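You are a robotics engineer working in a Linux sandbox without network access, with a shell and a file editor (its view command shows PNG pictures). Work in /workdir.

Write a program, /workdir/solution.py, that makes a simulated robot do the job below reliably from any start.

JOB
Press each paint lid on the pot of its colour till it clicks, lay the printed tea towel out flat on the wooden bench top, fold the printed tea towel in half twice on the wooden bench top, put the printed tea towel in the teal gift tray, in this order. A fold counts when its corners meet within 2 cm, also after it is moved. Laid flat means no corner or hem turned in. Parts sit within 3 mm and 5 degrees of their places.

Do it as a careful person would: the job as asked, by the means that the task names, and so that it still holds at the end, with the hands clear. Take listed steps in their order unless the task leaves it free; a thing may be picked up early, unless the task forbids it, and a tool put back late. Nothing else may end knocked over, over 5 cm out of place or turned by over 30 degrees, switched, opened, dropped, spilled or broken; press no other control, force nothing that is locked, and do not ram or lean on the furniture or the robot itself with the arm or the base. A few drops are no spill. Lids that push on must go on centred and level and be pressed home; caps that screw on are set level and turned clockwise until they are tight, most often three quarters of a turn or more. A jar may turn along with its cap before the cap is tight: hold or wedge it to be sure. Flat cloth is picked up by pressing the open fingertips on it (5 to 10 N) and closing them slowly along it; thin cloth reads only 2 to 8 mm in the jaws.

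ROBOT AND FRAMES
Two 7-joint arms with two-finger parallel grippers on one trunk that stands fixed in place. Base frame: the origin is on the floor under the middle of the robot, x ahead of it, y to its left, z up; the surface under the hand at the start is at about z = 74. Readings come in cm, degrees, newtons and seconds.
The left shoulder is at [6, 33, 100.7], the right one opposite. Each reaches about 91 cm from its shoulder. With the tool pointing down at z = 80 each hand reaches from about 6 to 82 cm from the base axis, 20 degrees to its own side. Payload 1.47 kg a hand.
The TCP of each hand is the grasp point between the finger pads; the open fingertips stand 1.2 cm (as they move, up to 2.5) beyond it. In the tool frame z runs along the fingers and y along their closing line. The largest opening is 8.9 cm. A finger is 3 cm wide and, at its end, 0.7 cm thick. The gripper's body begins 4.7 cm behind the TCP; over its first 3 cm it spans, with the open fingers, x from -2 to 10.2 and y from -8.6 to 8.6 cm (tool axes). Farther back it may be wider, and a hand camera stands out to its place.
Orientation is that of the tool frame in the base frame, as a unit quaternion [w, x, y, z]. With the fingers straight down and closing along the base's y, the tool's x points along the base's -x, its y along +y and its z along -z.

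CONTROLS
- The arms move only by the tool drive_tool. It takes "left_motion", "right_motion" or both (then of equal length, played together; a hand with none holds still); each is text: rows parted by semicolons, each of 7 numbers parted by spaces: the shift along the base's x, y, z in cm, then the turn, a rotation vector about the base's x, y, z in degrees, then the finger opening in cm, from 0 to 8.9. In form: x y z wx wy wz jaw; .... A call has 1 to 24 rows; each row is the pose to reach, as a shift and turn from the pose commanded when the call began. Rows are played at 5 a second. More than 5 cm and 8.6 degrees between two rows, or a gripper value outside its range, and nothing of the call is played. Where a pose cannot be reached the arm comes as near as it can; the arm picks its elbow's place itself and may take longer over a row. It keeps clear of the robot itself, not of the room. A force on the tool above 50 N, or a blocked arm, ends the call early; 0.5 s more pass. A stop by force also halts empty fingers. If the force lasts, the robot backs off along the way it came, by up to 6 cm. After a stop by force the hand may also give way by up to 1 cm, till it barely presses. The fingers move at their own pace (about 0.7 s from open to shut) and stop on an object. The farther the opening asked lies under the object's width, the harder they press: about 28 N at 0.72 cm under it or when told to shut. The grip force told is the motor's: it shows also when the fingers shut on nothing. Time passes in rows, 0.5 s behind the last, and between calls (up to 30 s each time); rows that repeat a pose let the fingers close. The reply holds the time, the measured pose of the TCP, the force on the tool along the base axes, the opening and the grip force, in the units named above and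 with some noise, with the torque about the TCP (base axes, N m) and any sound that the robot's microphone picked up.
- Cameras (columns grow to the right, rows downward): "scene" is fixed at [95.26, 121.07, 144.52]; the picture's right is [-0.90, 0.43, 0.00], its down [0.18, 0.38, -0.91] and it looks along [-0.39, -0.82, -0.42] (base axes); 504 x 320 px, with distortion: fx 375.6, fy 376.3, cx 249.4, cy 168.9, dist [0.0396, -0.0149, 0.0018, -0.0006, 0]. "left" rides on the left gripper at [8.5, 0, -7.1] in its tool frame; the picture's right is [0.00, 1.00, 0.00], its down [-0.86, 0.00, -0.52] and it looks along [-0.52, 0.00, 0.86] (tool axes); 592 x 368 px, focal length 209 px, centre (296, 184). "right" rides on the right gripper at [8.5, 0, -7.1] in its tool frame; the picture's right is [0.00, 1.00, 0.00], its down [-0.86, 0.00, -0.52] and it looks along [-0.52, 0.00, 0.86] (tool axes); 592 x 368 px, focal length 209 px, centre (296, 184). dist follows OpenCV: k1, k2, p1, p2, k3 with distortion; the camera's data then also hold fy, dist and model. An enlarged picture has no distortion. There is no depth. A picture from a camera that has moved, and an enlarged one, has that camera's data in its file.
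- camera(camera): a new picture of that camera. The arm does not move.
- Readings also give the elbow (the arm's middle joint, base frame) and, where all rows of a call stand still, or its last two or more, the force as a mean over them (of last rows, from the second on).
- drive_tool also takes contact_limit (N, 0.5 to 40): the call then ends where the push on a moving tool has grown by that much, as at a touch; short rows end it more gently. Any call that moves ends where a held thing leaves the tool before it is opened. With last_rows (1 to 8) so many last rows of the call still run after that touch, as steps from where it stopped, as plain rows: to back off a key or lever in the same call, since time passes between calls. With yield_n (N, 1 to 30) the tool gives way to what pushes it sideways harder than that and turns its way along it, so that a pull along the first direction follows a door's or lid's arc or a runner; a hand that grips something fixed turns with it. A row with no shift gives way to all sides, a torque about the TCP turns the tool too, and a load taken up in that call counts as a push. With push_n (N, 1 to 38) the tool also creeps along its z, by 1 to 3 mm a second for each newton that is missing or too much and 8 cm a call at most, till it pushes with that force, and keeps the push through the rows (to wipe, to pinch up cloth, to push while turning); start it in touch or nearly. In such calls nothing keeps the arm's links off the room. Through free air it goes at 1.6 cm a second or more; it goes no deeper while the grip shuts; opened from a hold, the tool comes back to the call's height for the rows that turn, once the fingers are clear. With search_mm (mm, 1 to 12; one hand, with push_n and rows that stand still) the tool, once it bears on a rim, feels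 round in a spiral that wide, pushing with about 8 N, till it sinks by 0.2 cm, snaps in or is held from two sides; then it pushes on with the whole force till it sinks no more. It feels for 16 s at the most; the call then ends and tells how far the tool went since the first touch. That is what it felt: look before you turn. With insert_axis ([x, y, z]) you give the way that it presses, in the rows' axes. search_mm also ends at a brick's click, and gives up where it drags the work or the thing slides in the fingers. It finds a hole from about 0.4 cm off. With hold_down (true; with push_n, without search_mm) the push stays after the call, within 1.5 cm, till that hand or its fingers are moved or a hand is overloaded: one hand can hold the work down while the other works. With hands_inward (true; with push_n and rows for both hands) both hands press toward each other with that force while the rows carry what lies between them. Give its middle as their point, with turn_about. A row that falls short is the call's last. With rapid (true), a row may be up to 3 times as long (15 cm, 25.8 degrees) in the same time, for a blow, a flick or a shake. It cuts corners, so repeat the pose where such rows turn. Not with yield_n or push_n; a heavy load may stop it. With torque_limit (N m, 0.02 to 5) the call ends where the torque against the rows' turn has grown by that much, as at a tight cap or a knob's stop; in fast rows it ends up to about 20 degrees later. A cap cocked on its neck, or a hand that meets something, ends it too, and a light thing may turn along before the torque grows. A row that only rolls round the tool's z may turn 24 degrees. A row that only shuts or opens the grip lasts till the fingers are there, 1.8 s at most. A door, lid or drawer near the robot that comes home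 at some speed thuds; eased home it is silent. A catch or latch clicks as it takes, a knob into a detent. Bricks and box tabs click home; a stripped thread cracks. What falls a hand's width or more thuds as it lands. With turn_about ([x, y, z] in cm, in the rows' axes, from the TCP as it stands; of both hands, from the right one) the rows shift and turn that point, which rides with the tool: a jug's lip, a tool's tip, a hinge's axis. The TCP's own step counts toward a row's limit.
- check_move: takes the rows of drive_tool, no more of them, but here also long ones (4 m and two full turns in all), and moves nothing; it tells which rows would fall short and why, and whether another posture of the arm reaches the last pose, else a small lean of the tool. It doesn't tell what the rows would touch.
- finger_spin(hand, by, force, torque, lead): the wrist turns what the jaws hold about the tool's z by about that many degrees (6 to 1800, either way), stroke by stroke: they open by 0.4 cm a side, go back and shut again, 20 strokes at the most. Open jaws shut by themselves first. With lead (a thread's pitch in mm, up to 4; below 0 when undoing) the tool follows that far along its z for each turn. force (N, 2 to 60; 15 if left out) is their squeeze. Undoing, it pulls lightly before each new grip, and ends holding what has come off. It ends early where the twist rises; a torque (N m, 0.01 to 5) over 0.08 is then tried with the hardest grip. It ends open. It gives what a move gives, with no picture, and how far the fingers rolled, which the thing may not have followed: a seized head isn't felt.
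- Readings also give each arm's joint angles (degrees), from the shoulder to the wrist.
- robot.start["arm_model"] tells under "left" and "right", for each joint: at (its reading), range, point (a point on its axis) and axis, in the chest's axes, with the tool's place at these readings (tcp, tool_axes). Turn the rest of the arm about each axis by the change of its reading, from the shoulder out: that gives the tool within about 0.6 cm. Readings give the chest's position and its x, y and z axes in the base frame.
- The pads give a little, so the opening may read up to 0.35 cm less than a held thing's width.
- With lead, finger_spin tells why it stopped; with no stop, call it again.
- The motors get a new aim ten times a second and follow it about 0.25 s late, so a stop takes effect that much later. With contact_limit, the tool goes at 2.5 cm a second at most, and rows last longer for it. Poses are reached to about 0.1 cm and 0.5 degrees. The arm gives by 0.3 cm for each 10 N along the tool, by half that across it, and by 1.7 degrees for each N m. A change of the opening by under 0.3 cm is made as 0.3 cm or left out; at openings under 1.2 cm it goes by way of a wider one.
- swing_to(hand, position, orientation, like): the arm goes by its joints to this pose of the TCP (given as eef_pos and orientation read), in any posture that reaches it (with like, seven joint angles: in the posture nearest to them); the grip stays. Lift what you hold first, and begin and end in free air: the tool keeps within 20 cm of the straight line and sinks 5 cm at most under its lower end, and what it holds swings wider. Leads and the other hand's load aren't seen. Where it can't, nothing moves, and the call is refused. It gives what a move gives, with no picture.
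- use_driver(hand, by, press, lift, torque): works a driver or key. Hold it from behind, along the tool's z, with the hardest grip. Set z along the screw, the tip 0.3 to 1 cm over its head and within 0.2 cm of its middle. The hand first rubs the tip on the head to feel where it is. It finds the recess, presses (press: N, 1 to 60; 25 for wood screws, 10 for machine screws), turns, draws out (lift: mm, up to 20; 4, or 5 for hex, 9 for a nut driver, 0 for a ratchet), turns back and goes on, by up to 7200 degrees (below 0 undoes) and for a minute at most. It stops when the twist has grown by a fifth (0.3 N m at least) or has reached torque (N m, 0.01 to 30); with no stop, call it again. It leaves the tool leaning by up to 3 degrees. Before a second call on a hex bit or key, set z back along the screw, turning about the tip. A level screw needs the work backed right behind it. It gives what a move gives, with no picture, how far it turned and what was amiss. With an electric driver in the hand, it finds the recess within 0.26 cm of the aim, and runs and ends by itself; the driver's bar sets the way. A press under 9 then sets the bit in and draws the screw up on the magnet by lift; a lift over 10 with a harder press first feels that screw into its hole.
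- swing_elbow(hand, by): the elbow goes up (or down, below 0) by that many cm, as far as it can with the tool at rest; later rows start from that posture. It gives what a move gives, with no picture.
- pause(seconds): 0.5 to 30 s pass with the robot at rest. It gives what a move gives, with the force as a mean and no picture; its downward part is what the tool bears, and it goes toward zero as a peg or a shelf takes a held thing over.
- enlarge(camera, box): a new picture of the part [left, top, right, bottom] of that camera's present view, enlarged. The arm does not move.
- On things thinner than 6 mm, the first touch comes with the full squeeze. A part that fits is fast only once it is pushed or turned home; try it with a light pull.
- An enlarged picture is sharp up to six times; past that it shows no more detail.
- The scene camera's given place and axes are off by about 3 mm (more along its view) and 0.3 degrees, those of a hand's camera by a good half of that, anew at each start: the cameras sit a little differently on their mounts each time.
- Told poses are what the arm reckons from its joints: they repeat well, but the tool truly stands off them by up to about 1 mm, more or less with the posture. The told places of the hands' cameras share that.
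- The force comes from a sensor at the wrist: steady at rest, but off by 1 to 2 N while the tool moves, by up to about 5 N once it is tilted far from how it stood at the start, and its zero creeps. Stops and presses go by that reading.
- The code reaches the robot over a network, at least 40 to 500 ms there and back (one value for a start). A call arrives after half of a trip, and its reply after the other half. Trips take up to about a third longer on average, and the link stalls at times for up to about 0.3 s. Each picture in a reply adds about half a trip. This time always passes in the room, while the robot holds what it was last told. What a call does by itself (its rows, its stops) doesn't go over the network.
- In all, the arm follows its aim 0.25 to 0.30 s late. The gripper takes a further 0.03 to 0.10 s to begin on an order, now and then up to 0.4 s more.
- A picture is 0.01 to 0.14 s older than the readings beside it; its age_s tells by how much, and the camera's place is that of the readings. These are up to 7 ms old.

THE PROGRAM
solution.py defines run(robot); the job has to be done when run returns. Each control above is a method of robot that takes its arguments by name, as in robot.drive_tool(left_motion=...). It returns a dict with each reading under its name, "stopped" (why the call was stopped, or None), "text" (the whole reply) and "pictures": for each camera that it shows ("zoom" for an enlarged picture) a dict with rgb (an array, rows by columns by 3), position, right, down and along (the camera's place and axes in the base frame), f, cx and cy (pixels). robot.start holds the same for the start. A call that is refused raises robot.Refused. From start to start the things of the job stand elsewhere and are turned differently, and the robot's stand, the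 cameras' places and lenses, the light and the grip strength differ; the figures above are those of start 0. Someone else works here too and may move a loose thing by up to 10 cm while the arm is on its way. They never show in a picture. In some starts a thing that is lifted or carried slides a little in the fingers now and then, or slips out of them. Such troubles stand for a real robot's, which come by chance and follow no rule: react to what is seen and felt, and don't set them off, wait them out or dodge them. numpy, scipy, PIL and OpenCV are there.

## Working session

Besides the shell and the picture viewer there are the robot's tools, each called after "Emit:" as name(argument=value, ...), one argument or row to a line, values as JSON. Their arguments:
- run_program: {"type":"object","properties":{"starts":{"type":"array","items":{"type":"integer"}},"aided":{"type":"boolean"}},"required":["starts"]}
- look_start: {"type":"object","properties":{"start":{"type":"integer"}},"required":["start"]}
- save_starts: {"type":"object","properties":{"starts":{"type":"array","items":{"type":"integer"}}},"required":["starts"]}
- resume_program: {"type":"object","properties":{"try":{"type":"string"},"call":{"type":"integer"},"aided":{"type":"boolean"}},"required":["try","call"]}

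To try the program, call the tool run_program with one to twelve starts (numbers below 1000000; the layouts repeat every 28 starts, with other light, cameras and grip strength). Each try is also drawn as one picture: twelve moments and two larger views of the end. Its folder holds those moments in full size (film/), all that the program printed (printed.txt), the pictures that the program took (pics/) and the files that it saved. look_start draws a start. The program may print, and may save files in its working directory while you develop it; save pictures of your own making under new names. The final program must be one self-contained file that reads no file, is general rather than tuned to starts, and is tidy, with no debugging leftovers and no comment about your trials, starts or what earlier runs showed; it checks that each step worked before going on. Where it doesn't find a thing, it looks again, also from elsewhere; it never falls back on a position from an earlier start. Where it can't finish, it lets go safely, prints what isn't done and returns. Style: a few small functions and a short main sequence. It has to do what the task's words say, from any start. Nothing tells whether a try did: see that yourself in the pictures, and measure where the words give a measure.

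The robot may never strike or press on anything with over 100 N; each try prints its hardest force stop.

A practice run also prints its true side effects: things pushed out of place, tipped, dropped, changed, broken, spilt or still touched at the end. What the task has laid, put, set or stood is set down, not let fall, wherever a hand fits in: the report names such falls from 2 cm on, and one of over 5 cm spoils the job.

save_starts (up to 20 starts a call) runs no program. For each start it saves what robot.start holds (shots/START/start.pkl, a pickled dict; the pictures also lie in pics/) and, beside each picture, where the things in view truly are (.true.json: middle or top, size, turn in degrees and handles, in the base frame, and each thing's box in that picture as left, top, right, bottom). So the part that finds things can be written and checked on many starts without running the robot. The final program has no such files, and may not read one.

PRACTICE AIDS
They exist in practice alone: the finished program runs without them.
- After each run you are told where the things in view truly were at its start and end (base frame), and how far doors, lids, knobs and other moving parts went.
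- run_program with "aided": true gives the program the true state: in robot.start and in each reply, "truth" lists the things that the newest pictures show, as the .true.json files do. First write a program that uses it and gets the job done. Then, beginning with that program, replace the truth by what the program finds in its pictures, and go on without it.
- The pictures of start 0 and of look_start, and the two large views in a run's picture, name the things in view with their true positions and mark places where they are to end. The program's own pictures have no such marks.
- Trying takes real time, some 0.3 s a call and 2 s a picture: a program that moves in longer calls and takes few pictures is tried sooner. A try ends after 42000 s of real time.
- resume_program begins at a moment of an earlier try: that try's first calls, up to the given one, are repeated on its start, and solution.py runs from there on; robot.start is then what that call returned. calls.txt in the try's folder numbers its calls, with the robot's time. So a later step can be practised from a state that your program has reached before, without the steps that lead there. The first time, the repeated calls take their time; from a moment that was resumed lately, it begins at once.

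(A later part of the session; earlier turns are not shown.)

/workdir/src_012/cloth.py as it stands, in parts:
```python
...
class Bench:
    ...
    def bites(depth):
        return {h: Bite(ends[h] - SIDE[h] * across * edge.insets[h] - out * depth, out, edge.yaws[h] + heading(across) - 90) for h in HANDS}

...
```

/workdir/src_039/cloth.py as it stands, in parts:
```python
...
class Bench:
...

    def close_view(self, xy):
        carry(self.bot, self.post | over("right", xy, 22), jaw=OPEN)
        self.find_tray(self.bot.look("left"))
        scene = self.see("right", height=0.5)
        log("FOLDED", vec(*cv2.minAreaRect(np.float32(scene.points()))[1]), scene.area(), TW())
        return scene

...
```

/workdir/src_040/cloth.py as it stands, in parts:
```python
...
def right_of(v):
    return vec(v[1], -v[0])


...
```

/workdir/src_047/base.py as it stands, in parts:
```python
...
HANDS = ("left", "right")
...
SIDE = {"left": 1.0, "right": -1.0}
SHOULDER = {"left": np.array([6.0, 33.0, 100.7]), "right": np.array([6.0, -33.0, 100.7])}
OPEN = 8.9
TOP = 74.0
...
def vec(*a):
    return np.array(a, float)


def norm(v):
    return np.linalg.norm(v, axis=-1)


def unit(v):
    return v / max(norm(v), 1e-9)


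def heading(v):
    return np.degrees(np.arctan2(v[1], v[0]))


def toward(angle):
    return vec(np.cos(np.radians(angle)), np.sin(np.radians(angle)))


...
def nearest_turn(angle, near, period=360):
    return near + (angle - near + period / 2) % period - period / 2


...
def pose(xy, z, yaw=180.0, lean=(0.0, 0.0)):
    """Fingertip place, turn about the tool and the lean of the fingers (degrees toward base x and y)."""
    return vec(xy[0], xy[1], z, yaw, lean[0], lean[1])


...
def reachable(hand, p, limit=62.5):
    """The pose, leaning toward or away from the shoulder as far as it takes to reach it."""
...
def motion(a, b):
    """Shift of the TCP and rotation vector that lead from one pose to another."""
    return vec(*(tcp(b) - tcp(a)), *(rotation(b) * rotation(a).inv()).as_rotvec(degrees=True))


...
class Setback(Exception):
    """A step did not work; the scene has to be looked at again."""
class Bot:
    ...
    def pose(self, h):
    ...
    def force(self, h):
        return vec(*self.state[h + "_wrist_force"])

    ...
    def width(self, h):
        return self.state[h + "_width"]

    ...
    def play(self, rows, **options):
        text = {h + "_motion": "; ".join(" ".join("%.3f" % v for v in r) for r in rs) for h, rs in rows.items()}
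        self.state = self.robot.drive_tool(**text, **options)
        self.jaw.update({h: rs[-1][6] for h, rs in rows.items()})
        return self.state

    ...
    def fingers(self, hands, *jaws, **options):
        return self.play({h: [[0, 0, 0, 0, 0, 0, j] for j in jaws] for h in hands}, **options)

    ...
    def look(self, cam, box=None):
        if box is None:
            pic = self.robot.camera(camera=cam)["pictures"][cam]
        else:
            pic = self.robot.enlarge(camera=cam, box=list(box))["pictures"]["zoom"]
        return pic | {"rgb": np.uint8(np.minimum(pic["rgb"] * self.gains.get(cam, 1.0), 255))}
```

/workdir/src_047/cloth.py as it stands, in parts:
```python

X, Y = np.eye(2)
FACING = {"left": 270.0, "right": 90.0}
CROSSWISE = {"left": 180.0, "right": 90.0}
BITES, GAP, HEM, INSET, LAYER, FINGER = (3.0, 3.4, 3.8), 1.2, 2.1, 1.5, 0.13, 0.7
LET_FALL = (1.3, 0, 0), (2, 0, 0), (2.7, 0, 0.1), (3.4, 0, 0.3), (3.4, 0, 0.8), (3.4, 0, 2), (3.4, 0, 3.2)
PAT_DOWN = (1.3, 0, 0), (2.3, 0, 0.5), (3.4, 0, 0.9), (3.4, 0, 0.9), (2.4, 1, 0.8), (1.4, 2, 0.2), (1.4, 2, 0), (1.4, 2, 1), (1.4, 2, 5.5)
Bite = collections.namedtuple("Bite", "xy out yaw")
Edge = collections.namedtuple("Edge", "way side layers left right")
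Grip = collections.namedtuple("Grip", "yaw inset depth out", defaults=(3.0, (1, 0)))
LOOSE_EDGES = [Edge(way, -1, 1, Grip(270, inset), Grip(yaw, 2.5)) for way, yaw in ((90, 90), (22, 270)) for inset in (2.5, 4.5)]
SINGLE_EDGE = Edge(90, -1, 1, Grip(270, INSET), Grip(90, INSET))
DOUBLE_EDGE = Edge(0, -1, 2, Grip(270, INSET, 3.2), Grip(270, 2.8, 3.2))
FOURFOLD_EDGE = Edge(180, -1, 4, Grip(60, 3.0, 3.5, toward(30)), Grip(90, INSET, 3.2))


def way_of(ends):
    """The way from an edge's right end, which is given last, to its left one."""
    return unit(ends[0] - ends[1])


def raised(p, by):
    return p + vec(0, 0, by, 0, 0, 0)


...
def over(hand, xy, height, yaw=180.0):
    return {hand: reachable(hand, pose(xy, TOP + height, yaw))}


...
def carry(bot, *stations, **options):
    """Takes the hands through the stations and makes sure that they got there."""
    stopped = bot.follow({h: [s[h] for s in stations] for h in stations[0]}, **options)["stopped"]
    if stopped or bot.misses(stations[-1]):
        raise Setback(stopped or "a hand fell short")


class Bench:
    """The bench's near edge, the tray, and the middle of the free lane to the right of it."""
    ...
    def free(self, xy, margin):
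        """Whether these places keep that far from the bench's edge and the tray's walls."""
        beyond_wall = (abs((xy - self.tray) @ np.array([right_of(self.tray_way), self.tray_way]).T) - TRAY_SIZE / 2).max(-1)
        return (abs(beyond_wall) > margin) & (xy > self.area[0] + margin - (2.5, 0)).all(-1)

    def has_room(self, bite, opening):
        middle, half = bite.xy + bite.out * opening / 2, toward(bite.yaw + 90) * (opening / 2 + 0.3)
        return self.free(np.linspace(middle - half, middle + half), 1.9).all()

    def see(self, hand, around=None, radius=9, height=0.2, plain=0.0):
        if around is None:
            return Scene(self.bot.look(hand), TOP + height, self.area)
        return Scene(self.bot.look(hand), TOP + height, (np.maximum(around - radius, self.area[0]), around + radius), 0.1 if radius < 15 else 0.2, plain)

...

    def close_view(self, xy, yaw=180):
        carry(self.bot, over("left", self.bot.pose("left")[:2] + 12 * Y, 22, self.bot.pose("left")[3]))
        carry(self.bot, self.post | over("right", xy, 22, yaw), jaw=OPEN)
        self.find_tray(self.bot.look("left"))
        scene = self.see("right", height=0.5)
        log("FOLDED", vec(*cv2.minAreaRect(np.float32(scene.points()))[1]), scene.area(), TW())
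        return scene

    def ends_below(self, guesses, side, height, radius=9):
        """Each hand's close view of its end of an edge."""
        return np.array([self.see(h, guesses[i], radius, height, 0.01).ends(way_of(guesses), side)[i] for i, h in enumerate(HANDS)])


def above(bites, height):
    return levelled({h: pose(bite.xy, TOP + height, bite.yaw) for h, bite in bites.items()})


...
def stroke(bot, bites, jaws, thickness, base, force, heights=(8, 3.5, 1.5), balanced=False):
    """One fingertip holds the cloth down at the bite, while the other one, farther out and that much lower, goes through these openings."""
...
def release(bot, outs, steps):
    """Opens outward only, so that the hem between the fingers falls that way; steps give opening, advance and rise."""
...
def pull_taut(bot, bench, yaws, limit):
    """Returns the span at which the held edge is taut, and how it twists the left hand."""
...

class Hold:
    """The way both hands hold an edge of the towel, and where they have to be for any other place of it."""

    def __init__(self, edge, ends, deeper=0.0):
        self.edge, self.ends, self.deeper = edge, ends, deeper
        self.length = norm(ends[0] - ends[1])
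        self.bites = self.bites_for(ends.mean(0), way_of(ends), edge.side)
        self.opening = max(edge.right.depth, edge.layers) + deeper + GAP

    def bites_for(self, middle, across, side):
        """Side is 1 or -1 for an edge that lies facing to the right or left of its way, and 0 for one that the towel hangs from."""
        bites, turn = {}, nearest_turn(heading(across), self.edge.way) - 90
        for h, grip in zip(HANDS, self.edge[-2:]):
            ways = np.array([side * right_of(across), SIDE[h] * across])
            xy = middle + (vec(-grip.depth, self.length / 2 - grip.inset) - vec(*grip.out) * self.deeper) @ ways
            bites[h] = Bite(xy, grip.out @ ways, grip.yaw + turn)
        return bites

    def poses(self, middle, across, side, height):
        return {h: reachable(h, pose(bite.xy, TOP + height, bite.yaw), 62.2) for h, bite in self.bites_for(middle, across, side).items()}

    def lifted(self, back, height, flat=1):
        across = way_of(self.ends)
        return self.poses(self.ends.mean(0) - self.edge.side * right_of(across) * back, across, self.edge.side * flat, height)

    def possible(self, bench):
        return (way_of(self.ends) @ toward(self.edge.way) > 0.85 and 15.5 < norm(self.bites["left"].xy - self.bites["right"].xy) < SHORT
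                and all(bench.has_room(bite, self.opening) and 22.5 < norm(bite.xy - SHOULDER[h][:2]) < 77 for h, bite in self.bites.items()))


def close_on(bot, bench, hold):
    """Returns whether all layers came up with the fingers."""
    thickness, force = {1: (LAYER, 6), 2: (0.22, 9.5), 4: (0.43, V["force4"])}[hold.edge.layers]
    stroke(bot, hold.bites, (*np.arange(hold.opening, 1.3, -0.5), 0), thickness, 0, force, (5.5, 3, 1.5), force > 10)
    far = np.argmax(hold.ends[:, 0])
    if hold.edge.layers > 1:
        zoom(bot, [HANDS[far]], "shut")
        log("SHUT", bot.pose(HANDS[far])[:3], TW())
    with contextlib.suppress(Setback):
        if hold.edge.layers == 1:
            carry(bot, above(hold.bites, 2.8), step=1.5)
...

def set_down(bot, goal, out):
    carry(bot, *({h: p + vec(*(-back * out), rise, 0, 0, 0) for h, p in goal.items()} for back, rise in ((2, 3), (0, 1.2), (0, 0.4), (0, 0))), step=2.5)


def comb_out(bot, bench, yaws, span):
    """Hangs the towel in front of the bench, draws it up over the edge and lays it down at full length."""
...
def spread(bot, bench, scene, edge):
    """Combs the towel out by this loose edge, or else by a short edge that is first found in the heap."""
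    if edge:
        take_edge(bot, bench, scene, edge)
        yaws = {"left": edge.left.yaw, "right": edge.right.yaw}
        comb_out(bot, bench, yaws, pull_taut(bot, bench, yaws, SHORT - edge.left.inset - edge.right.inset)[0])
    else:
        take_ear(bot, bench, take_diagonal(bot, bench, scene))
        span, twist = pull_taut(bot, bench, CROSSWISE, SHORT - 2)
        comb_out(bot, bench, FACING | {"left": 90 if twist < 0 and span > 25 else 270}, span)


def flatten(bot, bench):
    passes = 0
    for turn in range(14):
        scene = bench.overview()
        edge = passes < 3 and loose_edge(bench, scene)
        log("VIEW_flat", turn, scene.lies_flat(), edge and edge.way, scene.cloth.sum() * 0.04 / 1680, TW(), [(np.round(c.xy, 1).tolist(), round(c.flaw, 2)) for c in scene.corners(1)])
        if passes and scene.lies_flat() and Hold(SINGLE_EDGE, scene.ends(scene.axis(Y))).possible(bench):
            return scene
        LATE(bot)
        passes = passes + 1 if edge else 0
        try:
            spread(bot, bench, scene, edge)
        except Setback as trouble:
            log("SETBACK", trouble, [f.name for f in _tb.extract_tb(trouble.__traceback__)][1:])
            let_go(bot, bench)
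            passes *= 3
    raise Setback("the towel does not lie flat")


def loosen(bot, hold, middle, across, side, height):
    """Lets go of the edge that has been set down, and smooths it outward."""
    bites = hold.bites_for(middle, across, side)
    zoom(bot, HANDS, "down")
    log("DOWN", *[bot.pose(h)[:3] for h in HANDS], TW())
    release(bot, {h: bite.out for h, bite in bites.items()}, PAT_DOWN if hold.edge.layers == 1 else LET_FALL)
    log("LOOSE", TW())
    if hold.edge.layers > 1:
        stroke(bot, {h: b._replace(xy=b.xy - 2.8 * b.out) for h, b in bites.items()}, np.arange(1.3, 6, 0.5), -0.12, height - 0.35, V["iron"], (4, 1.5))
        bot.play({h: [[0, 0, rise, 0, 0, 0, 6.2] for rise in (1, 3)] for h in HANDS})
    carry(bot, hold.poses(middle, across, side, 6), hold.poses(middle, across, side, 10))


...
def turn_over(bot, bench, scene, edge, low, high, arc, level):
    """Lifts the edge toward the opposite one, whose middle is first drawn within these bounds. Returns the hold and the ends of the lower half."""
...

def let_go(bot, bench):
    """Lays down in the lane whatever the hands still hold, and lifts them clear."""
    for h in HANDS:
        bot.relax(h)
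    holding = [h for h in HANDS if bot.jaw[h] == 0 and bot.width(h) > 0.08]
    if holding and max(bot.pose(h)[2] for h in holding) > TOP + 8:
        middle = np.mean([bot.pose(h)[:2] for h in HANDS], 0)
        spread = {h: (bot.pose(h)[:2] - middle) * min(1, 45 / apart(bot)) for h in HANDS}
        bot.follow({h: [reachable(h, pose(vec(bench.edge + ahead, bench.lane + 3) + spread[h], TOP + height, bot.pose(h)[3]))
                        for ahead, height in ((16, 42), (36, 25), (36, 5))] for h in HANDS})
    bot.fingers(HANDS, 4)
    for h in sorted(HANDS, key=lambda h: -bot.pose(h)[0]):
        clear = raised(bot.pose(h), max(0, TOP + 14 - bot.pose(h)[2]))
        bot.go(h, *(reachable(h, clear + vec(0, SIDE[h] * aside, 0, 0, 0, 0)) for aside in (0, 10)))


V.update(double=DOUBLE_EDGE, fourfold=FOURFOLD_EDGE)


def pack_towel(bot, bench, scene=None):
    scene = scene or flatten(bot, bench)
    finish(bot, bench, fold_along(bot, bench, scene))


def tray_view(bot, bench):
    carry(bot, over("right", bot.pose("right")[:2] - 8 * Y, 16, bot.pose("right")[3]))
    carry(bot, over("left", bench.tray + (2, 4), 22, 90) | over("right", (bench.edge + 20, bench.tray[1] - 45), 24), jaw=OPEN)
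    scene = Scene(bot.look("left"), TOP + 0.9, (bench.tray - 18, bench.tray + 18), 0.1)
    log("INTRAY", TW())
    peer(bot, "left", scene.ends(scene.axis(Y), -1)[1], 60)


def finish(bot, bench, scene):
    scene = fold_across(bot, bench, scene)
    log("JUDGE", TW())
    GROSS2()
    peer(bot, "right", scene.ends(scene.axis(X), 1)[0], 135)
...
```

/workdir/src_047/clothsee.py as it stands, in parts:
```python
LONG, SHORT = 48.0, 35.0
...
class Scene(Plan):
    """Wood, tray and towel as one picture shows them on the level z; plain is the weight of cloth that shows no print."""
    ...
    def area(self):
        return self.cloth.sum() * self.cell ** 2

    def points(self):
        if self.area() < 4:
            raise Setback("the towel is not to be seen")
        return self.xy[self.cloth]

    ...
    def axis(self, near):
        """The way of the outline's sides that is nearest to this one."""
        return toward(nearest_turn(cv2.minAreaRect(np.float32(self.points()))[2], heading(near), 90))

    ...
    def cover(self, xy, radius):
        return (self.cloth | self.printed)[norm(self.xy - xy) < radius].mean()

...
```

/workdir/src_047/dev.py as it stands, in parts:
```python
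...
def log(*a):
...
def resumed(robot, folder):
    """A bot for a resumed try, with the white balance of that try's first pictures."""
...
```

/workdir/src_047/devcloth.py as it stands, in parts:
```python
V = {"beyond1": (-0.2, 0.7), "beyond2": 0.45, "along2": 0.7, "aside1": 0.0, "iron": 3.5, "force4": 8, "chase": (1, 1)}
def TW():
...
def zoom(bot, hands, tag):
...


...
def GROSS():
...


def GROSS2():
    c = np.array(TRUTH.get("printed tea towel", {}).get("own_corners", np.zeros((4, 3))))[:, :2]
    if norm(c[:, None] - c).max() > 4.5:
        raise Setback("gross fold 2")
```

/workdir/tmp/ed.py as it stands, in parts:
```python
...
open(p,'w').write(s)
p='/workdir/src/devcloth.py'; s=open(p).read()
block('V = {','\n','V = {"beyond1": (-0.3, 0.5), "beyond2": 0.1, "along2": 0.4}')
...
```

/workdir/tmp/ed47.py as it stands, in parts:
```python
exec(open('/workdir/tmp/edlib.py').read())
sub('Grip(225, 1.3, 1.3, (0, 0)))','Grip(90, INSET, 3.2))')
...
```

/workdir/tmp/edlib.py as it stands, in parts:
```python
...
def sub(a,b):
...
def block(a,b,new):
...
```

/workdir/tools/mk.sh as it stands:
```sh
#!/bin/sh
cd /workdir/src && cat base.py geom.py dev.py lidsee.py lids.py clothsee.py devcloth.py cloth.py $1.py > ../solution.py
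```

```bash
cd /workdir; cat >> tmp/d13.py <<'E'
R=R[(abs(R[:,6]-R[:,4])<2.8)&(abs(R[:,4])<3)]
names='a hem b sp bench hung tray'.split()
def reg(y,xs):
    A=np.c_[np.ones(len(R)),R[:,[names.index(x) for x in xs]]]; Y=R[:,names.index(y)]; b,*_=np.linalg.lstsq(A,Y,rcond=None); s=(Y-A@b).std()
    print(y,xs,b.round(2),'se',(s*np.sqrt(np.diag(np.linalg.inv(A.T@A)))).round(2),'res %.2f of %.2f'%(s,Y.std()))
reg('tray',['bench']); reg('tray',['bench','b']); reg('tray',['bench','b','a','hem']); reg('tray',['bench','sp']); reg('sp',['b','a','hem']); reg('bench',['b','a','hem']); reg('bench',['sp']); reg('tray',['b','a','hem']); reg('b',['hem','a'])
E
python tmp/d13.py 038 039 040 041 042 | tail -9; cat tools/mv.py | head -40; grep -n -B1 FOLDED runs/047_start58[0457]/log.txt | cut -c1-140 | head -30
```

```text
tray ['bench'] [0.63 0.81] se [0.15 0.11] res 0.90 of 1.41
tray ['bench', 'b'] [0.53 0.85 0.04] se [0.19 0.12 0.04] res 0.89 of 1.41
tray ['bench', 'b', 'a', 'hem'] [ 0.01  0.82  0.07 -0.02  0.08] se [0.41 0.12 0.05 0.08 0.04] res 0.85 of 1.41
tray ['bench', 'sp'] [0.28 0.8  0.08] se [0.17 0.1  0.03] res 0.78 of 1.41
sp ['b', 'a', 'hem'] [ 2.99  0.74  0.07 -0.11] se [2.03 0.22 0.42 0.21] res 4.17 of 5.26
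bench ['b', 'a', 'hem'] [ 0.04 -0.11 -0.06  0.04] se [0.59 0.06 0.12 0.06] res 1.21 of 1.35
bench ['sp'] [0.11 0.  ] se [0.3  0.04] res 1.35 of 1.35
tray ['b', 'a', 'hem'] [ 0.04 -0.02 -0.07  0.11] se [0.63 0.07 0.13 0.06] res 1.30 of 1.41
b ['hem', 'a'] [ 6.5  -0.3   0.81] se [1.07 0.15 0.29] res 3.19 of 3.93
# mv.py RUN start:KEY[:off[:nth]],... cols scale [z] [x0 y0 x1 y1]: plan views with masks, corners, truth
import sys; sys.path.insert(0,'/workdir/tools')
from stage import *
G=src("base","geom","dev","clothsee"); G.update(X=np.eye(2)[0],Y=np.eye(2)[1])
def edge_of(d):
    for l in open(d+'/log.txt'):
        if l.startswith('BENCH'): return float(l.split()[3])
    return 22.3
def truth_of(f):
    d=os.path.dirname(os.path.dirname(f))
    ps=[p for p in sorted(glob.glob(d+'/pics/*.png')) if not os.path.basename(p).startswith('000')]
    t=d+'/truth%03d.json'%ps.index(f)
    return {x['name']:x for x in json.load(open(t))} if os.path.exists(t) else {}
def draw(f,z=74.2,area=((12,-55),(100,45)),edge=None,cell=0.2):
    d=os.path.dirname(os.path.dirname(f))
    pic=loadpic(f); S=G['Scene'](pic,z,((max(area[0][0],edge or edge_of(d)),area[0][1]),area[1]),cell)
    im=np.uint8(S.rgb[:,:,::-1]).copy()
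    P=lambda xy:tuple(int(round(v)) for v in ((np.array(xy[:2])-S.low)/S.cell)[::-1])
    cs,_=cv2.findContours(np.uint8(S.cloth),cv2.RETR_LIST,cv2.CHAIN_APPROX_NONE); cv2.drawContours(im,cs,-1,(0,255,0),1)
    try:
        for c in S.corners(1):
            col=(0,0,255) if c.flaw<.25 else (0,160,255)
            cv2.line(im,P(c.xy),P(c.xy+c.long*6),col,1); cv2.line(im,P(c.xy),P(c.xy+c.short*3),col,1)
    except Exception as e: print(e)
    for c in truth_of(f).get('printed tea towel',{}).get('own_corners',[]): cv2.circle(im,P(c),3,(255,0,255),1)
    return im[::-1,::-1].copy()
if __name__=='__main__':
    run,keys,cols,scale=sys.argv[1:5]
    z=float(sys.argv[5]) if len(sys.argv)>5 else 74.2
    area=((12,-55),(100,45)) if len(sys.argv)<7 else np.array(list(map(float,sys.argv[6:10]))).reshape(2,2)
    ims=[];lab=[]
    for k in keys.split(','):
        a=k.split(':'); d=f'/workdir/runs/{run}_start{a[0]}' if run!='-' else glob.glob(f'/workdir/runs/{a[0]}_*')[0]
        f=picbefore(d,a[1],*map(int,a[2:]))
        if f: ims.append(draw(f,z,area)); lab.append(k)
    mont(ims,int(cols),'/workdir/tmp/a.png',lab,float(scale))
runs/047_start580/log.txt-303-#207 [2060] PIC 43 right [[57.2, -26.3, 75.8], [55.1, 8.4, 76.2], [56.8, 8.4, 74.1], [57.7, -25.7, 74.1]] 0.51
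runs/047_start580/log.txt:304:FOLDED [25.17, 37.61] 893.64 TW (57.2 -26.3 1.8) (55.1 8.4 2.2) (56.8 8.4 0.1) (57.7 -25.7 0.1) xy 34.8 xyz 34
--
runs/047_start580/log.txt-357-#240 [2296] PIC 57 right [[58.4, -14.2, 75.1], [56.8, -15.9, 74.1], [56.8, -14.6, 75.2], [57.7, -14.0, 74.1]] 
runs/047_start580/log.txt:358:FOLDED [26.36, 18.72] 471.8 TW (58.4 -14.2 1.1) (56.8 -15.9 0.1) (56.8 -14.6 1.2) (57.7 -14.0 0.1) xy 2.3 xyz 
--
runs/047_start584/log.txt-349-#243 [2322] PIC 51 right [[58.9, -28.5, 74.1], [56.1, 6.0, 75.3], [55.5, 6.1, 74.8], [57.7, -27.3, 74.3]] 0.51
runs/047_start584/log.txt:350:FOLDED [25.32, 37.05] 881.96 TW (58.9 -28.5 0.1) (56.1 6.0 1.3) (55.5 6.1 0.8) (57.7 -27.3 0.3) xy 34.8 xyz 34
--
runs/047_start584/log.txt-423-#288 [2617] PIC 70 right [[58.9, -13.8, 74.1], [58.7, -12.0, 74.8], [59.6, -13.7, 75.7], [57.9, -13.6, 74.3]] 
runs/047_start584/log.txt:424:FOLDED [25.54, 19.2] 469.92 TW (58.9 -13.8 0.1) (58.7 -12.0 0.8) (59.6 -13.7 1.7) (57.9 -13.6 0.3) xy 1.9 xyz 
--
runs/047_start585/log.txt-293-#195 [1885] PIC 48 right [[64.6, -21.0, 74.7], [62.0, 13.9, 75.2], [61.2, 13.5, 74.5], [63.3, -21.0, 74.7]] 0.
runs/047_start585/log.txt:294:FOLDED [24.98, 36.73] 856.6 TW (64.6 -21.0 0.7) (62.0 13.9 1.2) (61.2 13.5 0.5) (63.3 -21.0 0.7) xy 35.0 xyz 3
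--
runs/047_start585/log.txt-347-#228 [2172] PIC 62 right [[64.7, -14.5, 74.1], [65.3, -13.9, 75.4], [64.4, -14.9, 74.9], [63.3, -14.5, 74.4]] 
runs/047_start585/log.txt:348:FOLDED [25.69, 18.41] 446.56 TW (64.7 -14.5 0.1) (65.3 -13.9 1.4) (64.4 -14.9 0.9) (63.3 -14.5 0.4) xy 2.1 xyz
--
runs/047_start587/log.txt-171-#115 [878] PIC 29 right [[62.8, -28.8, 74.2], [60.6, 6.0, 74.3], [61.5, 4.9, 74.1], [61.5, -27.6, 76.0]] 0.52 
runs/047_start587/log.txt:172:FOLDED [25.72, 37.25] 884.08 TW (62.8 -28.8 0.2) (60.6 6.0 0.3) (61.5 4.9 0.1) (61.5 -27.6 2.0) xy 34.9 xyz 34
--
runs/047_start587/log.txt-223-#147 [1102] PIC 43 right [[62.9, -14.7, 74.2], [62.5, -13.2, 75.0], [64.2, -14.4, 75.5], [63.1, -14.4, 75.0]] 
runs/047_start587/log.txt:224:FOLDED [27.49, 18.69] 477.12 TW (62.9 -14.7 0.2) (62.5 -13.2 1.0) (64.2 -14.4 1.5) (63.1 -14.4 1.0) xy 2.1 xyz
--
runs/047_start587/log.txt-499-#327 [2473] PIC 92 right [[62.2, 4.9, 74.6], [61.2, -29.7, 74.1], [59.5, -29.2, 76.1], [61.6, 4.0, 74.6]] 0.51
runs/047_start587/log.txt:500:FOLDED [37.27, 25.9] 897.92 TW (62.2 4.9 0.6) (61.2 -29.7 0.1) (59.5 -29.2 2.1) (61.6 4.0 0.6) xy 34.6 xyz 34.
--
runs/047_start587/log.txt-553-#360 [2658] PIC 106 right [[58.6, -16.6, 75.2], [58.4, -16.5, 74.1], [58.4, -16.2, 74.6], [58.6, -16.9, 74.8]]
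runs/047_start587/log.txt:554:FOLDED [26.8, 18.39] 458.44 TW (58.6 -16.6 1.2) (58.4 -16.5 0.1) (58.4 -16.2 0.6) (58.6 -16.9 0.8) xy 0.7 xyz 
```

```bash
cd /workdir; python tools/mv.py 047 580:FOLDED:0:0,580:FOLDED:0:1,584:FOLDED:0:0,584:FOLDED:0:1,585:FOLDED:0:0,585:FOLDED:0:1,587:FOLDED:0:2,587:FOLDED:0:3,589:FOLDED:0:0,589:FOLDED:0:1,608:FOLDED:0:0,608:FOLDED:0:1,613:FOLDED:0:0,613:FOLDED:0:1,601:FOLDED:0:0,601:FOLDED:0:1 4 1.3 74.6 28 -36 72 20
```

```text
(no output)
```

View /workdir/tmp/a.png

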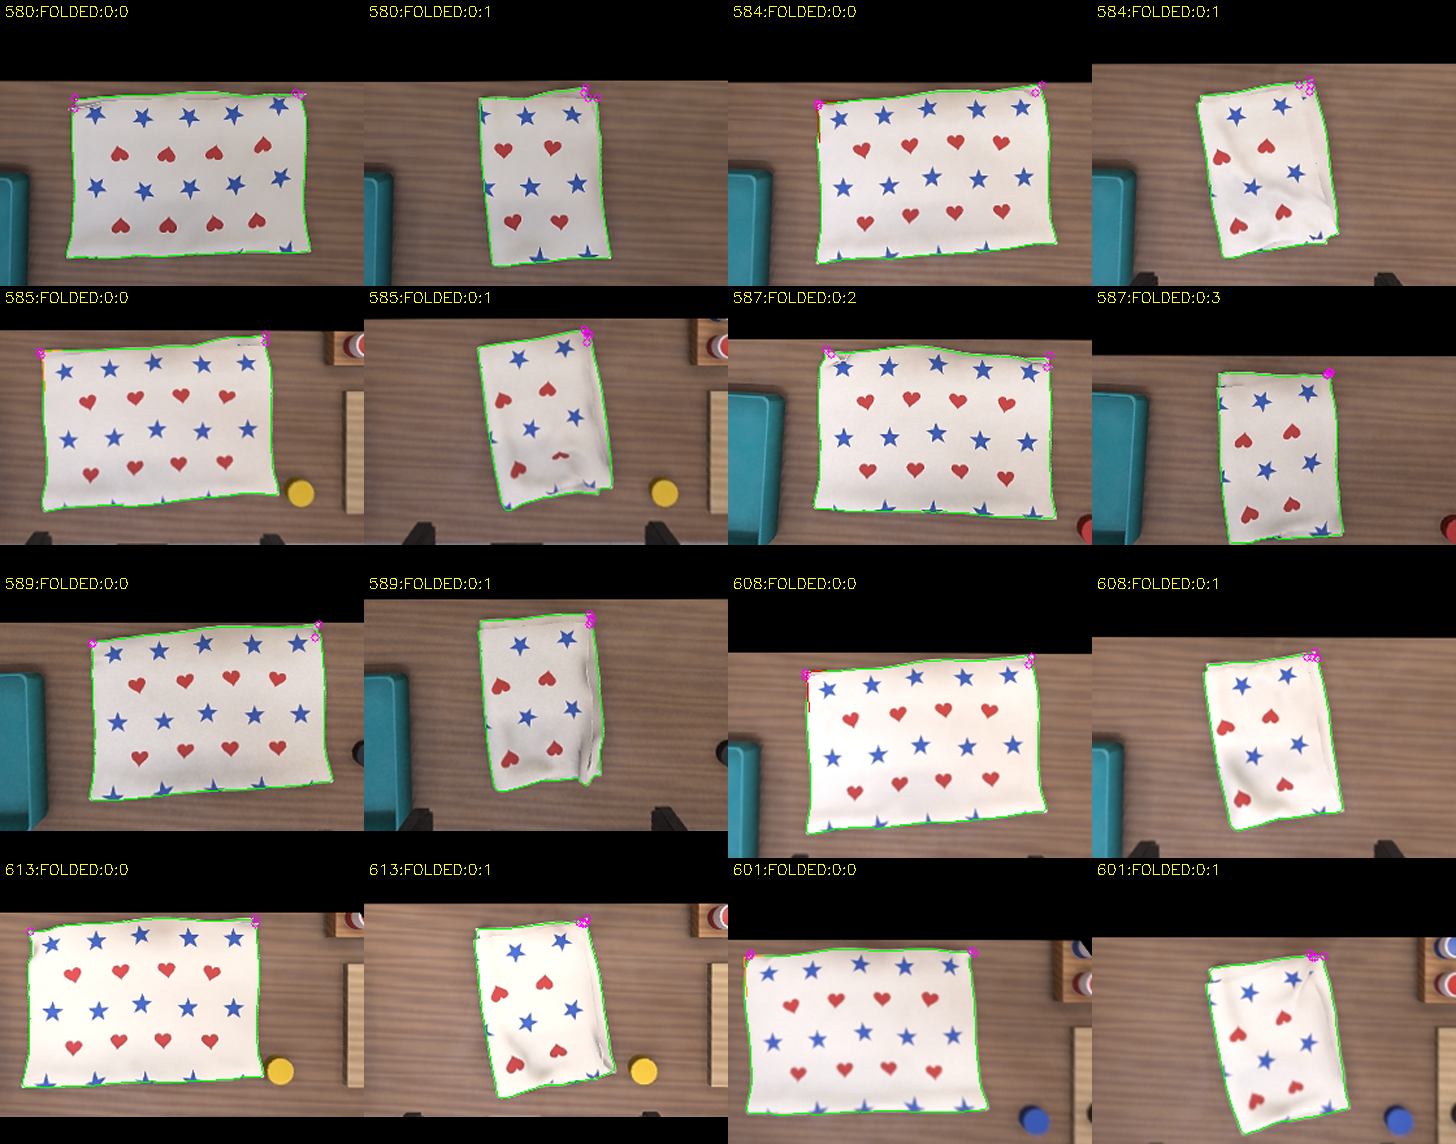

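```bash
cd /workdir
python - <<'E'
exec(open('/workdir/tmp/edlib.py').read())
block('X, Y = np.eye(2)','def way_of','''X, Y = np.eye(2)
FACING = {"left": 270.0, "right": 90.0}
CROSSWISE = {"left": 180.0, "right": 90.0}
BITES, GAP, HEM, INSET, LAYER, FINGER = (3.0, 3.4, 3.8), 1.2, 2.1, 1.5, 0.13, 0.7
LET_FALL = (1.3, 0, 0), (2, 0, 0), (2.7, 0, 0.1), (3.4, 0, 0.3), (3.4, 0, 0.8), (3.4, 0, 2), (3.4, 0, 3.2)
PAT_DOWN = (1.3, 0, 0), (2.3, 0, 0.5), (3.4, 0, 0.9), (3.4, 0, 0.9), (2.4, 1, 0.8), (1.4, 2, 0.2), (1.4, 2, 0), (1.4, 2, 1), (1.4, 2, 5.5)
LET_SINK = (1.3, 0, 0), (2.5, 0, 0), (4, 0, 0.3), (4, 0, 2), (4, 0, 4.5)
Bite = collections.namedtuple("Bite", "xy out yaw")
Pile = collections.namedtuple("Pile", "thickness level depth gap force")
Edge = collections.namedtuple("Edge", "way pile insets yaws")
SINGLE, DOUBLE, FOURFOLD = Pile(LAYER, 0.4, 3.0, GAP, 6), Pile(0.22, 1.1, 3.2, GAP, 9.5), Pile(0.43, 1.3, 5.3, 1.5, 12)
LOOSE_EDGES = [Edge(way, SINGLE, (inset, 2.5), (270, yaw)) for way, yaw in ((90, 90), (22, 270)) for inset in (2.5, 4.5)]
NEAR_EDGE = Edge(90, SINGLE, (INSET, INSET), (270, 90))
LEFT_EDGE = Edge(0, DOUBLE, (INSET, 2.8), (270, 270))
LAST_FOLD = Edge(0, FOURFOLD, (2.6, 2.6), (270, 270))


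''')
sub('''    def close_view(self, xy, yaw=180):
        carry(self.bot, over("left", self.bot.pose("left")[:2] + 12 * Y, 22, self.bot.pose("left")[3]))
        carry(self.bot, self.post | over("right", xy, 22, yaw), jaw=OPEN)''','''    def close_view(self, xy):
        carry(self.bot, over("left", self.bot.pose("left")[:2] + 12 * Y, 22, self.bot.pose("left")[3]))
        carry(self.bot, self.post | over("right", xy + 3 * X, 22), jaw=OPEN)''')
block('class Hold:','def set_down','''class Hold:
    """The way both hands hold an edge of the towel, and where they have to be for any other place of it."""

    def __init__(self, edge, ends, deeper=0.0):
        self.edge, self.ends, self.depth = edge, ends, edge.pile.depth + deeper
        self.length = norm(ends[0] - ends[1])
        self.bites = self.bites_for(ends.mean(0), way_of(ends), -1)
        self.opening = self.depth + edge.pile.gap

    def bites_for(self, middle, across, side):
        """Side is 1 or -1 for an edge that lies facing to the right or left of its way, and 0 for one that the towel hangs from."""
        out, turn = side * right_of(across), nearest_turn(heading(across), self.edge.way) - 90
        return {h: Bite(middle - out * self.depth + SIDE[h] * across * (self.length / 2 - inset), out, yaw + turn)
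                for h, inset, yaw in zip(HANDS, self.edge.insets, self.edge.yaws)}

    def poses(self, middle, across, side, height):
        return {h: reachable(h, pose(bite.xy, TOP + height, bite.yaw), 62.2) for h, bite in self.bites_for(middle, across, side).items()}

    def lifted(self, back, height, flat=1):
        across = way_of(self.ends)
        return self.poses(self.ends.mean(0) + right_of(across) * back, across, -flat, height)

    def possible(self, bench):
        return (way_of(self.ends) @ toward(self.edge.way) > 0.85 and 15.5 < norm(self.bites["left"].xy - self.bites["right"].xy) < SHORT
                and all(bench.has_room(bite, self.opening) and 22.5 < norm(bite.xy - SHOULDER[h][:2]) < 77 for h, bite in self.bites.items()))


def close_on(bot, bench, hold):
    """Returns whether all layers came up with the fingers."""
    pile, far = hold.edge.pile, np.argmax(hold.ends[:, 0])
    stroke(bot, hold.bites, (*np.arange(hold.opening, 1.3, -0.5), 0), pile.thickness, 0, pile.force, (5.5, 3, 1.5), pile is FOURFOLD)
    log("SHUT", *map(bot.width, HANDS), TW())
    with contextlib.suppress(Setback):
        if pile is SINGLE:
            carry(bot, above(hold.bites, 2.8), step=1.5)
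        elif pile is DOUBLE:
            carry(bot, hold.lifted(0, 2.5), hold.lifted(7, 6.5, 0.4), step=2)
            if bench.see(HANDS[far], hold.ends[far], 12).cover(hold.ends[far] - 2 * X, 4) > 0.06:
                return False
        else:
            carry(bot, hold.lifted(0, 3), hold.lifted(0, 9), step=3)
        return min(map(bot.width, HANDS)) > max(0.15, 0.7 * pile.thickness)
    return False


def take_edge(bot, bench, scene, edge):
    """Lifts all layers of the edge by its two ends."""
    hold = Hold(edge, scene.ends(scene.axis(toward(edge.way))))
    for deeper in (0, 0.4, 0.8):
        carry(bot, above({h: bite._replace(xy=bite.xy + (hold.depth - 1.2) * bite.out) for h, bite in hold.bites.items()}, 10), jaw=OPEN)
        hold = Hold(edge, bench.ends_below(hold.ends, -1, edge.pile.level), deeper)
        log("ENDS", round(edge.pile.thickness / 0.11), deeper, *hold.ends, TW())
        if not hold.possible(bench):
            raise Setback("the edge is out of shape")
        held = close_on(bot, bench, hold)
        zoom(bot, HANDS[:1], "edge")
        log("HELD", held, *[bot.width(h) for h in HANDS], *[bot.pose(h)[:3] for h in HANDS], TW())
        if held:
            return hold
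        carry(bot, hold.lifted(-0.3, 2), hold.lifted(-0.5, 0.3 + edge.pile.thickness), step=1.5)
        release(bot, {h: bite.out for h, bite in hold.bites.items()}, LET_FALL)
    raise Setback("the fingers did not get the whole edge")


''')
sub('''        yaws = {"left": edge.left.yaw, "right": edge.right.yaw}
        comb_out(bot, bench, yaws, pull_taut(bot, bench, yaws, SHORT - edge.left.inset - edge.right.inset)[0])''','''        yaws = dict(zip(HANDS, edge.yaws))
        comb_out(bot, bench, yaws, pull_taut(bot, bench, yaws, SHORT - sum(edge.insets))[0])''')
sub('Hold(SINGLE_EDGE, scene.ends','Hold(NEAR_EDGE, scene.ends')
block('def loosen','def let_go','''def turn_over(bot, bench, scene, edge, low, high, arc):
    """Lifts the edge toward the opposite one, whose middle is first drawn within these bounds. Returns the hold and the ends of the lower half."""
    ends = scene.ends(scene.axis(toward(edge.way)), 1)
    across, hold = way_of(ends), take_edge(bot, bench, scene, edge)
    ends += ends.mean(0).clip(low, high) - ends.mean(0)
    carry(bot, *(hold.poses(ends.mean(0) - right_of(across) * back, across, side, height) for back, height, side in arc), step=2.8)
    ends = bench.ends_below(ends, 1, edge.pile.level, 8.5)
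    log("TAILS", *ends, norm(ends[0] - ends[1]) - hold.length, TW())
    if abs(norm(ends[0] - ends[1]) - hold.length) > 3:
        raise Setback("the lower half is out of shape")
    return hold, ends


def lay_on(bot, bench, hold, ends, goal):
    """Sets the ends of the held edge down at the goal, which moves along with the ends of the lower half if they slide ahead."""
    for last in (False, False, True):
        across, slid = way_of(goal), np.zeros(2)
        set_down(bot, hold.poses(goal.mean(0), across, 1, 0.9), right_of(across))
        with contextlib.suppress(Setback):
            slid = ((bench.ends_below(ends, 1, SINGLE.level, 6) - ends) @ right_of(across)).clip(0, 2.5)
        log("SLID", slid, TW())
        if last or max(slid) < 0.7:
            return goal.mean(0), across
        ends, goal = (points + np.outer(slid, right_of(across)) for points in (ends, goal))


def fold_along(bot, bench, scene):
    """Turns the near half over onto the far one."""
    arc = (29, 26, 0), (22, 20.5, 0), (14, 13, 0)
    hold, ends = turn_over(bot, bench, scene, NEAR_EDGE, None, (max(bench.edge + 28, 55), bench.tray[1] - 40), arc)
    across = way_of(ends)
    goal = ends + np.outer(V["beyond1"], right_of(across)) - V["aside1"] * across
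    carry(bot, hold.poses(goal.mean(0) - 6 * right_of(across), way_of(goal), 1, 7), step=2.8)
    middle, across = lay_on(bot, bench, hold, ends, goal)
    log("DOWN", *[bot.pose(h)[:3] for h in HANDS], TW())
    release(bot, dict.fromkeys(HANDS, right_of(across)), PAT_DOWN)
    carry(bot, hold.poses(middle, across, 1, 10))
    log("CORNERS 0", *ends, TW())
    GROSS()
    return bench.close_view(middle - X * LONG / 4)


def fold_across(bot, bench, scene):
    """Turns the left half over onto the right one, corners on corners, and smooths its edge outward."""
    arc = (25, 13, 0), (16, 12, 0), (10, 9, 0.4), (6, 7, 0.7)
    hold, ends = turn_over(bot, bench, scene, LEFT_EDGE, (0, min(-14, bench.tray[1] - 38)), None, arc)
    across = way_of(ends)
    out = right_of(across)
    middle = ends[0] + (V["along2"] - hold.length / 2) * across + V["beyond2"] * out
    set_down(bot, hold.poses(middle, across, 1, 0.9), out)
    zoom(bot, HANDS[:1], "down")
    log("DOWN", *[bot.pose(h)[:3] for h in HANDS], TW())
    release(bot, dict.fromkeys(HANDS, out), LET_FALL)
    log("LOOSE", TW())
    stroke(bot, hold.bites_for(middle - 2.8 * out, across, 1), np.arange(1.3, 6, 0.5), -0.12, 0.55, 3.5, (4, 1.5))
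    bot.play({h: [[0, 0, rise, 0, 0, 0, 6.2] for rise in (1, 3)] for h in HANDS})
    carry(bot, hold.poses(middle, across, 1, 6), hold.poses(middle, across, 1, 10))
    return bench.close_view(middle + Y * SHORT / 4)


def put_in_tray(bot, bench, scene):
    """Lifts the folded towel by its last fold and lowers it into the tray with its open side first."""
    hold, across = take_edge(bot, bench, scene, LAST_FOLD), bench.tray_way
    start, angle, far = hold.ends.mean(0), heading(way_of(hold.ends)), right_of(across)
    middle = bench.tray - (np.percentile((scene.points() - start) @ toward(angle), (1, 99)).mean() + 0.4) * across
    way = (0, 0.05, 13), (0.1, 0.3, 17), (0.5, 0.7, 18), (1, 1, 18)
    carry(bot, *(hold.poses(start + (middle + 2.3 * far - start) * gone, toward(angle + (heading(across) - angle) * turned), -1, height)
                 for gone, turned, height in way), step=3.5)
    bot.look("left"); log("HUNG", bot.width("left"), bot.width("right"), bot.force("left"), bot.force("right"), TW())
    landing = (2.3, 15), (3.7, 14.2), (1.1, 12.4), (-0.4, 10.4), (-4.4, 6.4), (-7.4, 3.4), (-8.7, 1.6), (-8.8, 1.15)
    carry(bot, *(hold.poses(middle + ahead * far, across, -1, height) for ahead, height in landing), step=1.2)
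    log("LANDED", TW())
    release(bot, dict.fromkeys(HANDS, -far), LET_SINK)
    carry(bot, hold.poses(middle - 8.8 * far, across, -1, 9))
    return bench.tray_view()


def corner_below(bot, bench, hand, guess, ways, level, yaw):
    """The outline's corner as it is seen from straight above."""
    carry(bot, over(hand, guess + 7 * toward(yaw), 8, yaw), jaw=OPEN)
    corner = bench.see(hand, guess, 7, level + 0.4, 0.01).corner(*ways, guess)
    log("OUTLINE", corner, *ways, TW())
    return corner


def pile_heights(bot, hand, spots, level, yaw, outward):
    """The heights at which the shut fingertips come to rest on these spots; they come down outward, so as to turn no corner in."""
    now, heights = pose(spots[0] - 1.5 * outward, TOP + level + 2.4, yaw), []
    carry(bot, {hand: raised(now, 3)}, {hand: now}, jaw=0)
    for xy in spots:
        down = [pose(xy - back * outward, TOP + level + z, yaw) for back, z in ((1.5, 2.4), (0.7, 1.4), (0, 0.7), *3 * [(0, -0.05)])]
        up = pose(now, TOP + level + 2.4, yaw)
        bot.play({hand: [[*motion(now, p), 0] for p in ((now + up) / 2, up, (up + down[0]) / 2, *down)]})
        now = down[-1]
        heights.append(bot.pose(hand)[2] - TOP - level)
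    bot.play({hand: [[0, 0, rise, 0, 0, 0, 0] for rise in (1.5, 5)]})
    return np.array(heights)


def corner_gap(bot, bench, hand, scene, ways, level):
    """How far apart the four corners lie: the outline shows the outermost ones, and the pile gets thinner where the innermost one ends."""
    yaws = [nearest_turn(heading(way) + 90, 135, 180) for way in ways]
    corner, inner = corner_below(bot, bench, hand, scene.corner(*ways), ways, level, yaws[0]), []
    if not bench.free(corner, 1.0):
        return np.inf
    for (out, side), yaw in zip((ways, ways[::-1]), yaws):
        spots = [xy for xy in corner - 1.8 * side + np.outer(np.arange(-2.7, 0, 0.3) + FINGER, out) if bench.free(xy, 1.9)]
        full, *heights = pile_heights(bot, hand, [corner - 6 * (out + side), *spots], level, yaw, unit(out + side))
        log("PROBES", out, spots[0] @ out - FINGER if spots else 0, round(full, 3), np.round(heights, 3).tolist(), TW())
        inner.append(corner @ out - 2.85 + 0.3 * np.argmax([*(np.array(heights) < full - 0.055), True]))
    spread = np.array(ways) @ corner_below(bot, bench, hand, corner, ways, level, yaws[1]) - inner
    log("GAUGE", spread, norm(spread), TW())
    return norm(spread)


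''')
sub('''    def ends_below(self''','''    def tray_view(self):
        carry(self.bot, over("right", self.bot.pose("right")[:2] - 8 * Y, 16, self.bot.pose("right")[3]))
        carry(self.bot, over("left", self.tray + (2, 6), 22, 90) | over("right", (self.edge + 20, self.tray[1] - 45), 24), jaw=OPEN)
        scene = Scene(self.bot.look("left"), TOP + 0.9, (self.tray - 18, self.tray + 18), 0.1)
        log("INTRAY", self.tray, vec(*cv2.minAreaRect(np.float32(scene.points()))[0]), vec(*cv2.minAreaRect(np.float32(scene.points()))[1]), scene.area(), TW())
        return scene

    def ends_below(self''')
block('V.update(double=',None,'''def pack_towel(bot, bench, scene=None):
    scene = scene or flatten(bot, bench)
    finish(bot, bench, fold_along(bot, bench, scene))


def finish(bot, bench, scene):
    scene = fold_across(bot, bench, scene)
    log("JUDGE", TW())
    hem = scene.axis(X)
    corner_gap(bot, bench, "right", scene, (right_of(hem), hem), 0)
    log("JUDGED", TW())
    GROSS2()
    scene = put_in_tray(bot, bench, scene)
    hem = scene.axis(Y)
    corner_gap(bot, bench, "left", scene, (right_of(hem), hem), 0.4)
    log("FINAL", TW())
''')
open(p,'w').write(s)
p='/workdir/src/devcloth.py'; s=open(p).read()
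block('V = {','\n','V = {"beyond1": (-0.4, 0.4), "beyond2": 0.5, "along2": 0.35, "aside1": 0.5}')
sub('if norm(c[:, None] - c).max() > 4.5:','if norm(c[:, None] - c).max() > 3.2:')
open(p,'w').write(s)
E
cat > src/e29.py <<'E'


def run(robot):
    try:
        bot = resumed(robot, "042_start552")
        bench = Bench(bot)
        finish(bot, bench, bench.close_view(vec(46, -8)))
    except Exception:
        log(_tb.format_exc())
E
grep -n "layers\|\.side\|SINGLE_EDGE\|Grip(" src/cloth.py; cat tools/fake.py | head -60
```

```text
377:    """Returns whether all layers came up with the fingers."""
395:    """Lifts all layers of the edge by its two ends."""
"""Kinematic stand-in for the robot: catches coding slips and row-limit refusals before a real try."""
import sys; sys.path.insert(0,'/workdir/tools')
from common import *
from scipy.spatial.transform import Rotation as Rot
class Fake:
    class Refused(Exception): pass
    def __init__(s,k):
        s.start=start(k); s.start['truth']=list(truth(k).values()); s.st=dict(s.start); s.t=0
    def drive_tool(s,**kw):
        st=dict(s.st); lim=3 if kw.get('rapid') else 1
        for h in('left','right'):
            if h+'_motion' not in kw: continue
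            rows=np.array([[float(v) for v in r.split()] for r in kw[h+'_motion'].split(';')])
            assert len(rows)<=24 and rows[:,6].min()>=0 and rows[:,6].max()<=8.9
            pr=np.zeros(7)
            for r in rows:
                assert np.linalg.norm(r[:3]-pr[:3])<=5*lim,(h,r,pr)
                assert np.degrees((Rot.from_rotvec(r[3:6],degrees=True)*Rot.from_rotvec(pr[3:6],degrees=True).inv()).magnitude())<=8.6*lim,(h,r,pr)
                j=list(st[h+'_joint angles']); j[6]+=(1 if h=='left' else -1)*(Rot.from_rotvec(r[3:6],degrees=True)*Rot.from_rotvec(pr[3:6],degrees=True).inv()).as_rotvec(degrees=True)[2]; st[h+'_joint angles']=j
                pr=r
            st[h+'_eef_pos']=list(np.array(st[h+'_eef_pos'])+pr[:3])
            w,x,y,z=st[h+'_orientation']; q=(Rot.from_rotvec(pr[3:6],degrees=True)*Rot.from_quat([x,y,z,w])).as_quat(); st[h+'_orientation']=[q[3],*q[:3]]
            st[h+'_width']=max(pr[6],0.3)
        s.t+=len(rows)*.2+.8; st['time_s']=s.t; s.st=st
        return st
    def swing_elbow(s,**k): return s.st
    def swing_to(s,**k): return s.st
    def _pic(s,camera):
        return dict(s.start['pictures'][camera])
    def camera(s,camera): return {'pictures':{camera:s._pic(camera)}}
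    def enlarge(s,camera,box): return {'pictures':{'zoom':s._pic(camera)}}
```

```bash
cd /workdir; tools/mk.sh dry; for k in 1 2 5 7 10 18 23; do echo == $k; python tmp/t7.py $k | grep -E "WARN|DONE|Error|Setback|SETBACK|File|GAUGE" | cut -c1-150 | head -12; done
```

```text
== 1
GAUGE [-0.15, -0.15] 0.21 TW (81.7 43.6 0.1) (74.3 42.7 0.1) (78.6 38.8 0.8) (80.2 42.9 1.3) xy 7.5 xyz 7.5 open 0.21 top 6.3
GAUGE [-0.15, -0.15] 0.21 TW (81.7 43.6 0.1) (74.3 42.7 0.1) (78.6 38.8 0.8) (80.2 42.9 1.3) xy 7.5 xyz 7.5 open 0.21 top 6.3
DONE
== 2
GAUGE [-0.15, -0.25] 0.29 TW (70.3 28.4 0.1) (63.1 30.4 0.1) (65.6 25.1 0.8) (68.6 28.4 1.2) xy 7.5 xyz 7.5 open 0.21 top 6.3
GAUGE [-0.15, -0.15] 0.21 TW (70.3 28.4 0.1) (63.1 30.4 0.1) (65.6 25.1 0.8) (68.6 28.4 1.2) xy 7.5 xyz 7.5 open 0.21 top 6.3
DONE
== 5
GAUGE [-0.15, -0.25] 0.29 TW (69.6 51.0 0.1) (62.2 50.5 0.1) (66.2 46.4 0.8) (68.0 50.5 1.3) xy 7.4 xyz 7.4 open 0.21 top 6.4
GAUGE [-0.15, -0.15] 0.21 TW (69.6 51.0 0.1) (62.2 50.5 0.1) (66.2 46.4 0.8) (68.0 50.5 1.3) xy 7.4 xyz 7.4 open 0.21 top 6.4
DONE
== 7
GAUGE [-0.15, -0.15] 0.21 TW (73.3 24.8 0.1) (66.1 23.2 0.1) (70.7 19.8 0.8) (71.8 24.1 1.3) xy 7.4 xyz 7.4 open 0.21 top 6.3
GAUGE [-0.15, -0.15] 0.21 TW (73.3 24.8 0.1) (66.1 23.2 0.1) (70.7 19.8 0.8) (71.8 24.1 1.3) xy 7.4 xyz 7.4 open 0.21 top 6.3
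DONE
== 10
GAUGE [-0.15, -0.25] 0.29 TW (65.2 49.9 0.1) (58.3 47.1 0.1) (63.5 44.4 0.8) (63.9 48.8 1.1) xy 7.4 xyz 7.4 open 0.21 top 6.3
GAUGE [-0.15, -0.15] 0.21 TW (65.2 49.9 0.1) (58.3 47.1 0.1) (63.5 44.4 0.8) (63.9 48.8 1.1) xy 7.4 xyz 7.4 open 0.21 top 6.3
DONE
== 18
GAUGE [-0.15, -0.15] 0.21 TW (79.5 23.2 0.1) (72.5 25.7 0.1) (74.6 20.3 0.8) (77.9 23.3 1.2) xy 7.4 xyz 7.4 open 0.21 top 6.3
GAUGE [-0.15, -0.15] 0.21 TW (79.5 23.2 0.1) (72.5 25.7 0.1) (74.6 20.3 0.8) (77.9 23.3 1.2) xy 7.4 xyz 7.4 open 0.21 top 6.3
DONE
== 23
GAUGE [-0.15, -0.15] 0.21 TW (79.6 48.8 0.1) (72.4 50.7 0.1) (74.9 45.4 0.8) (77.9 48.8 1.3) xy 7.4 xyz 7.4 open 0.21 top 6.3
GAUGE [-0.15, -0.15] 0.21 TW (79.6 48.8 0.1) (72.4 50.7 0.1) (74.9 45.4 0.8) (77.9 48.8 1.3) xy 7.4 xyz 7.4 open 0.21 top 6.3
DONE
```

```bash
cd /workdir; tools/mk.sh e29; python -c "import ast;ast.parse(open('solution.py').read())"
```

```text
(no output)
```

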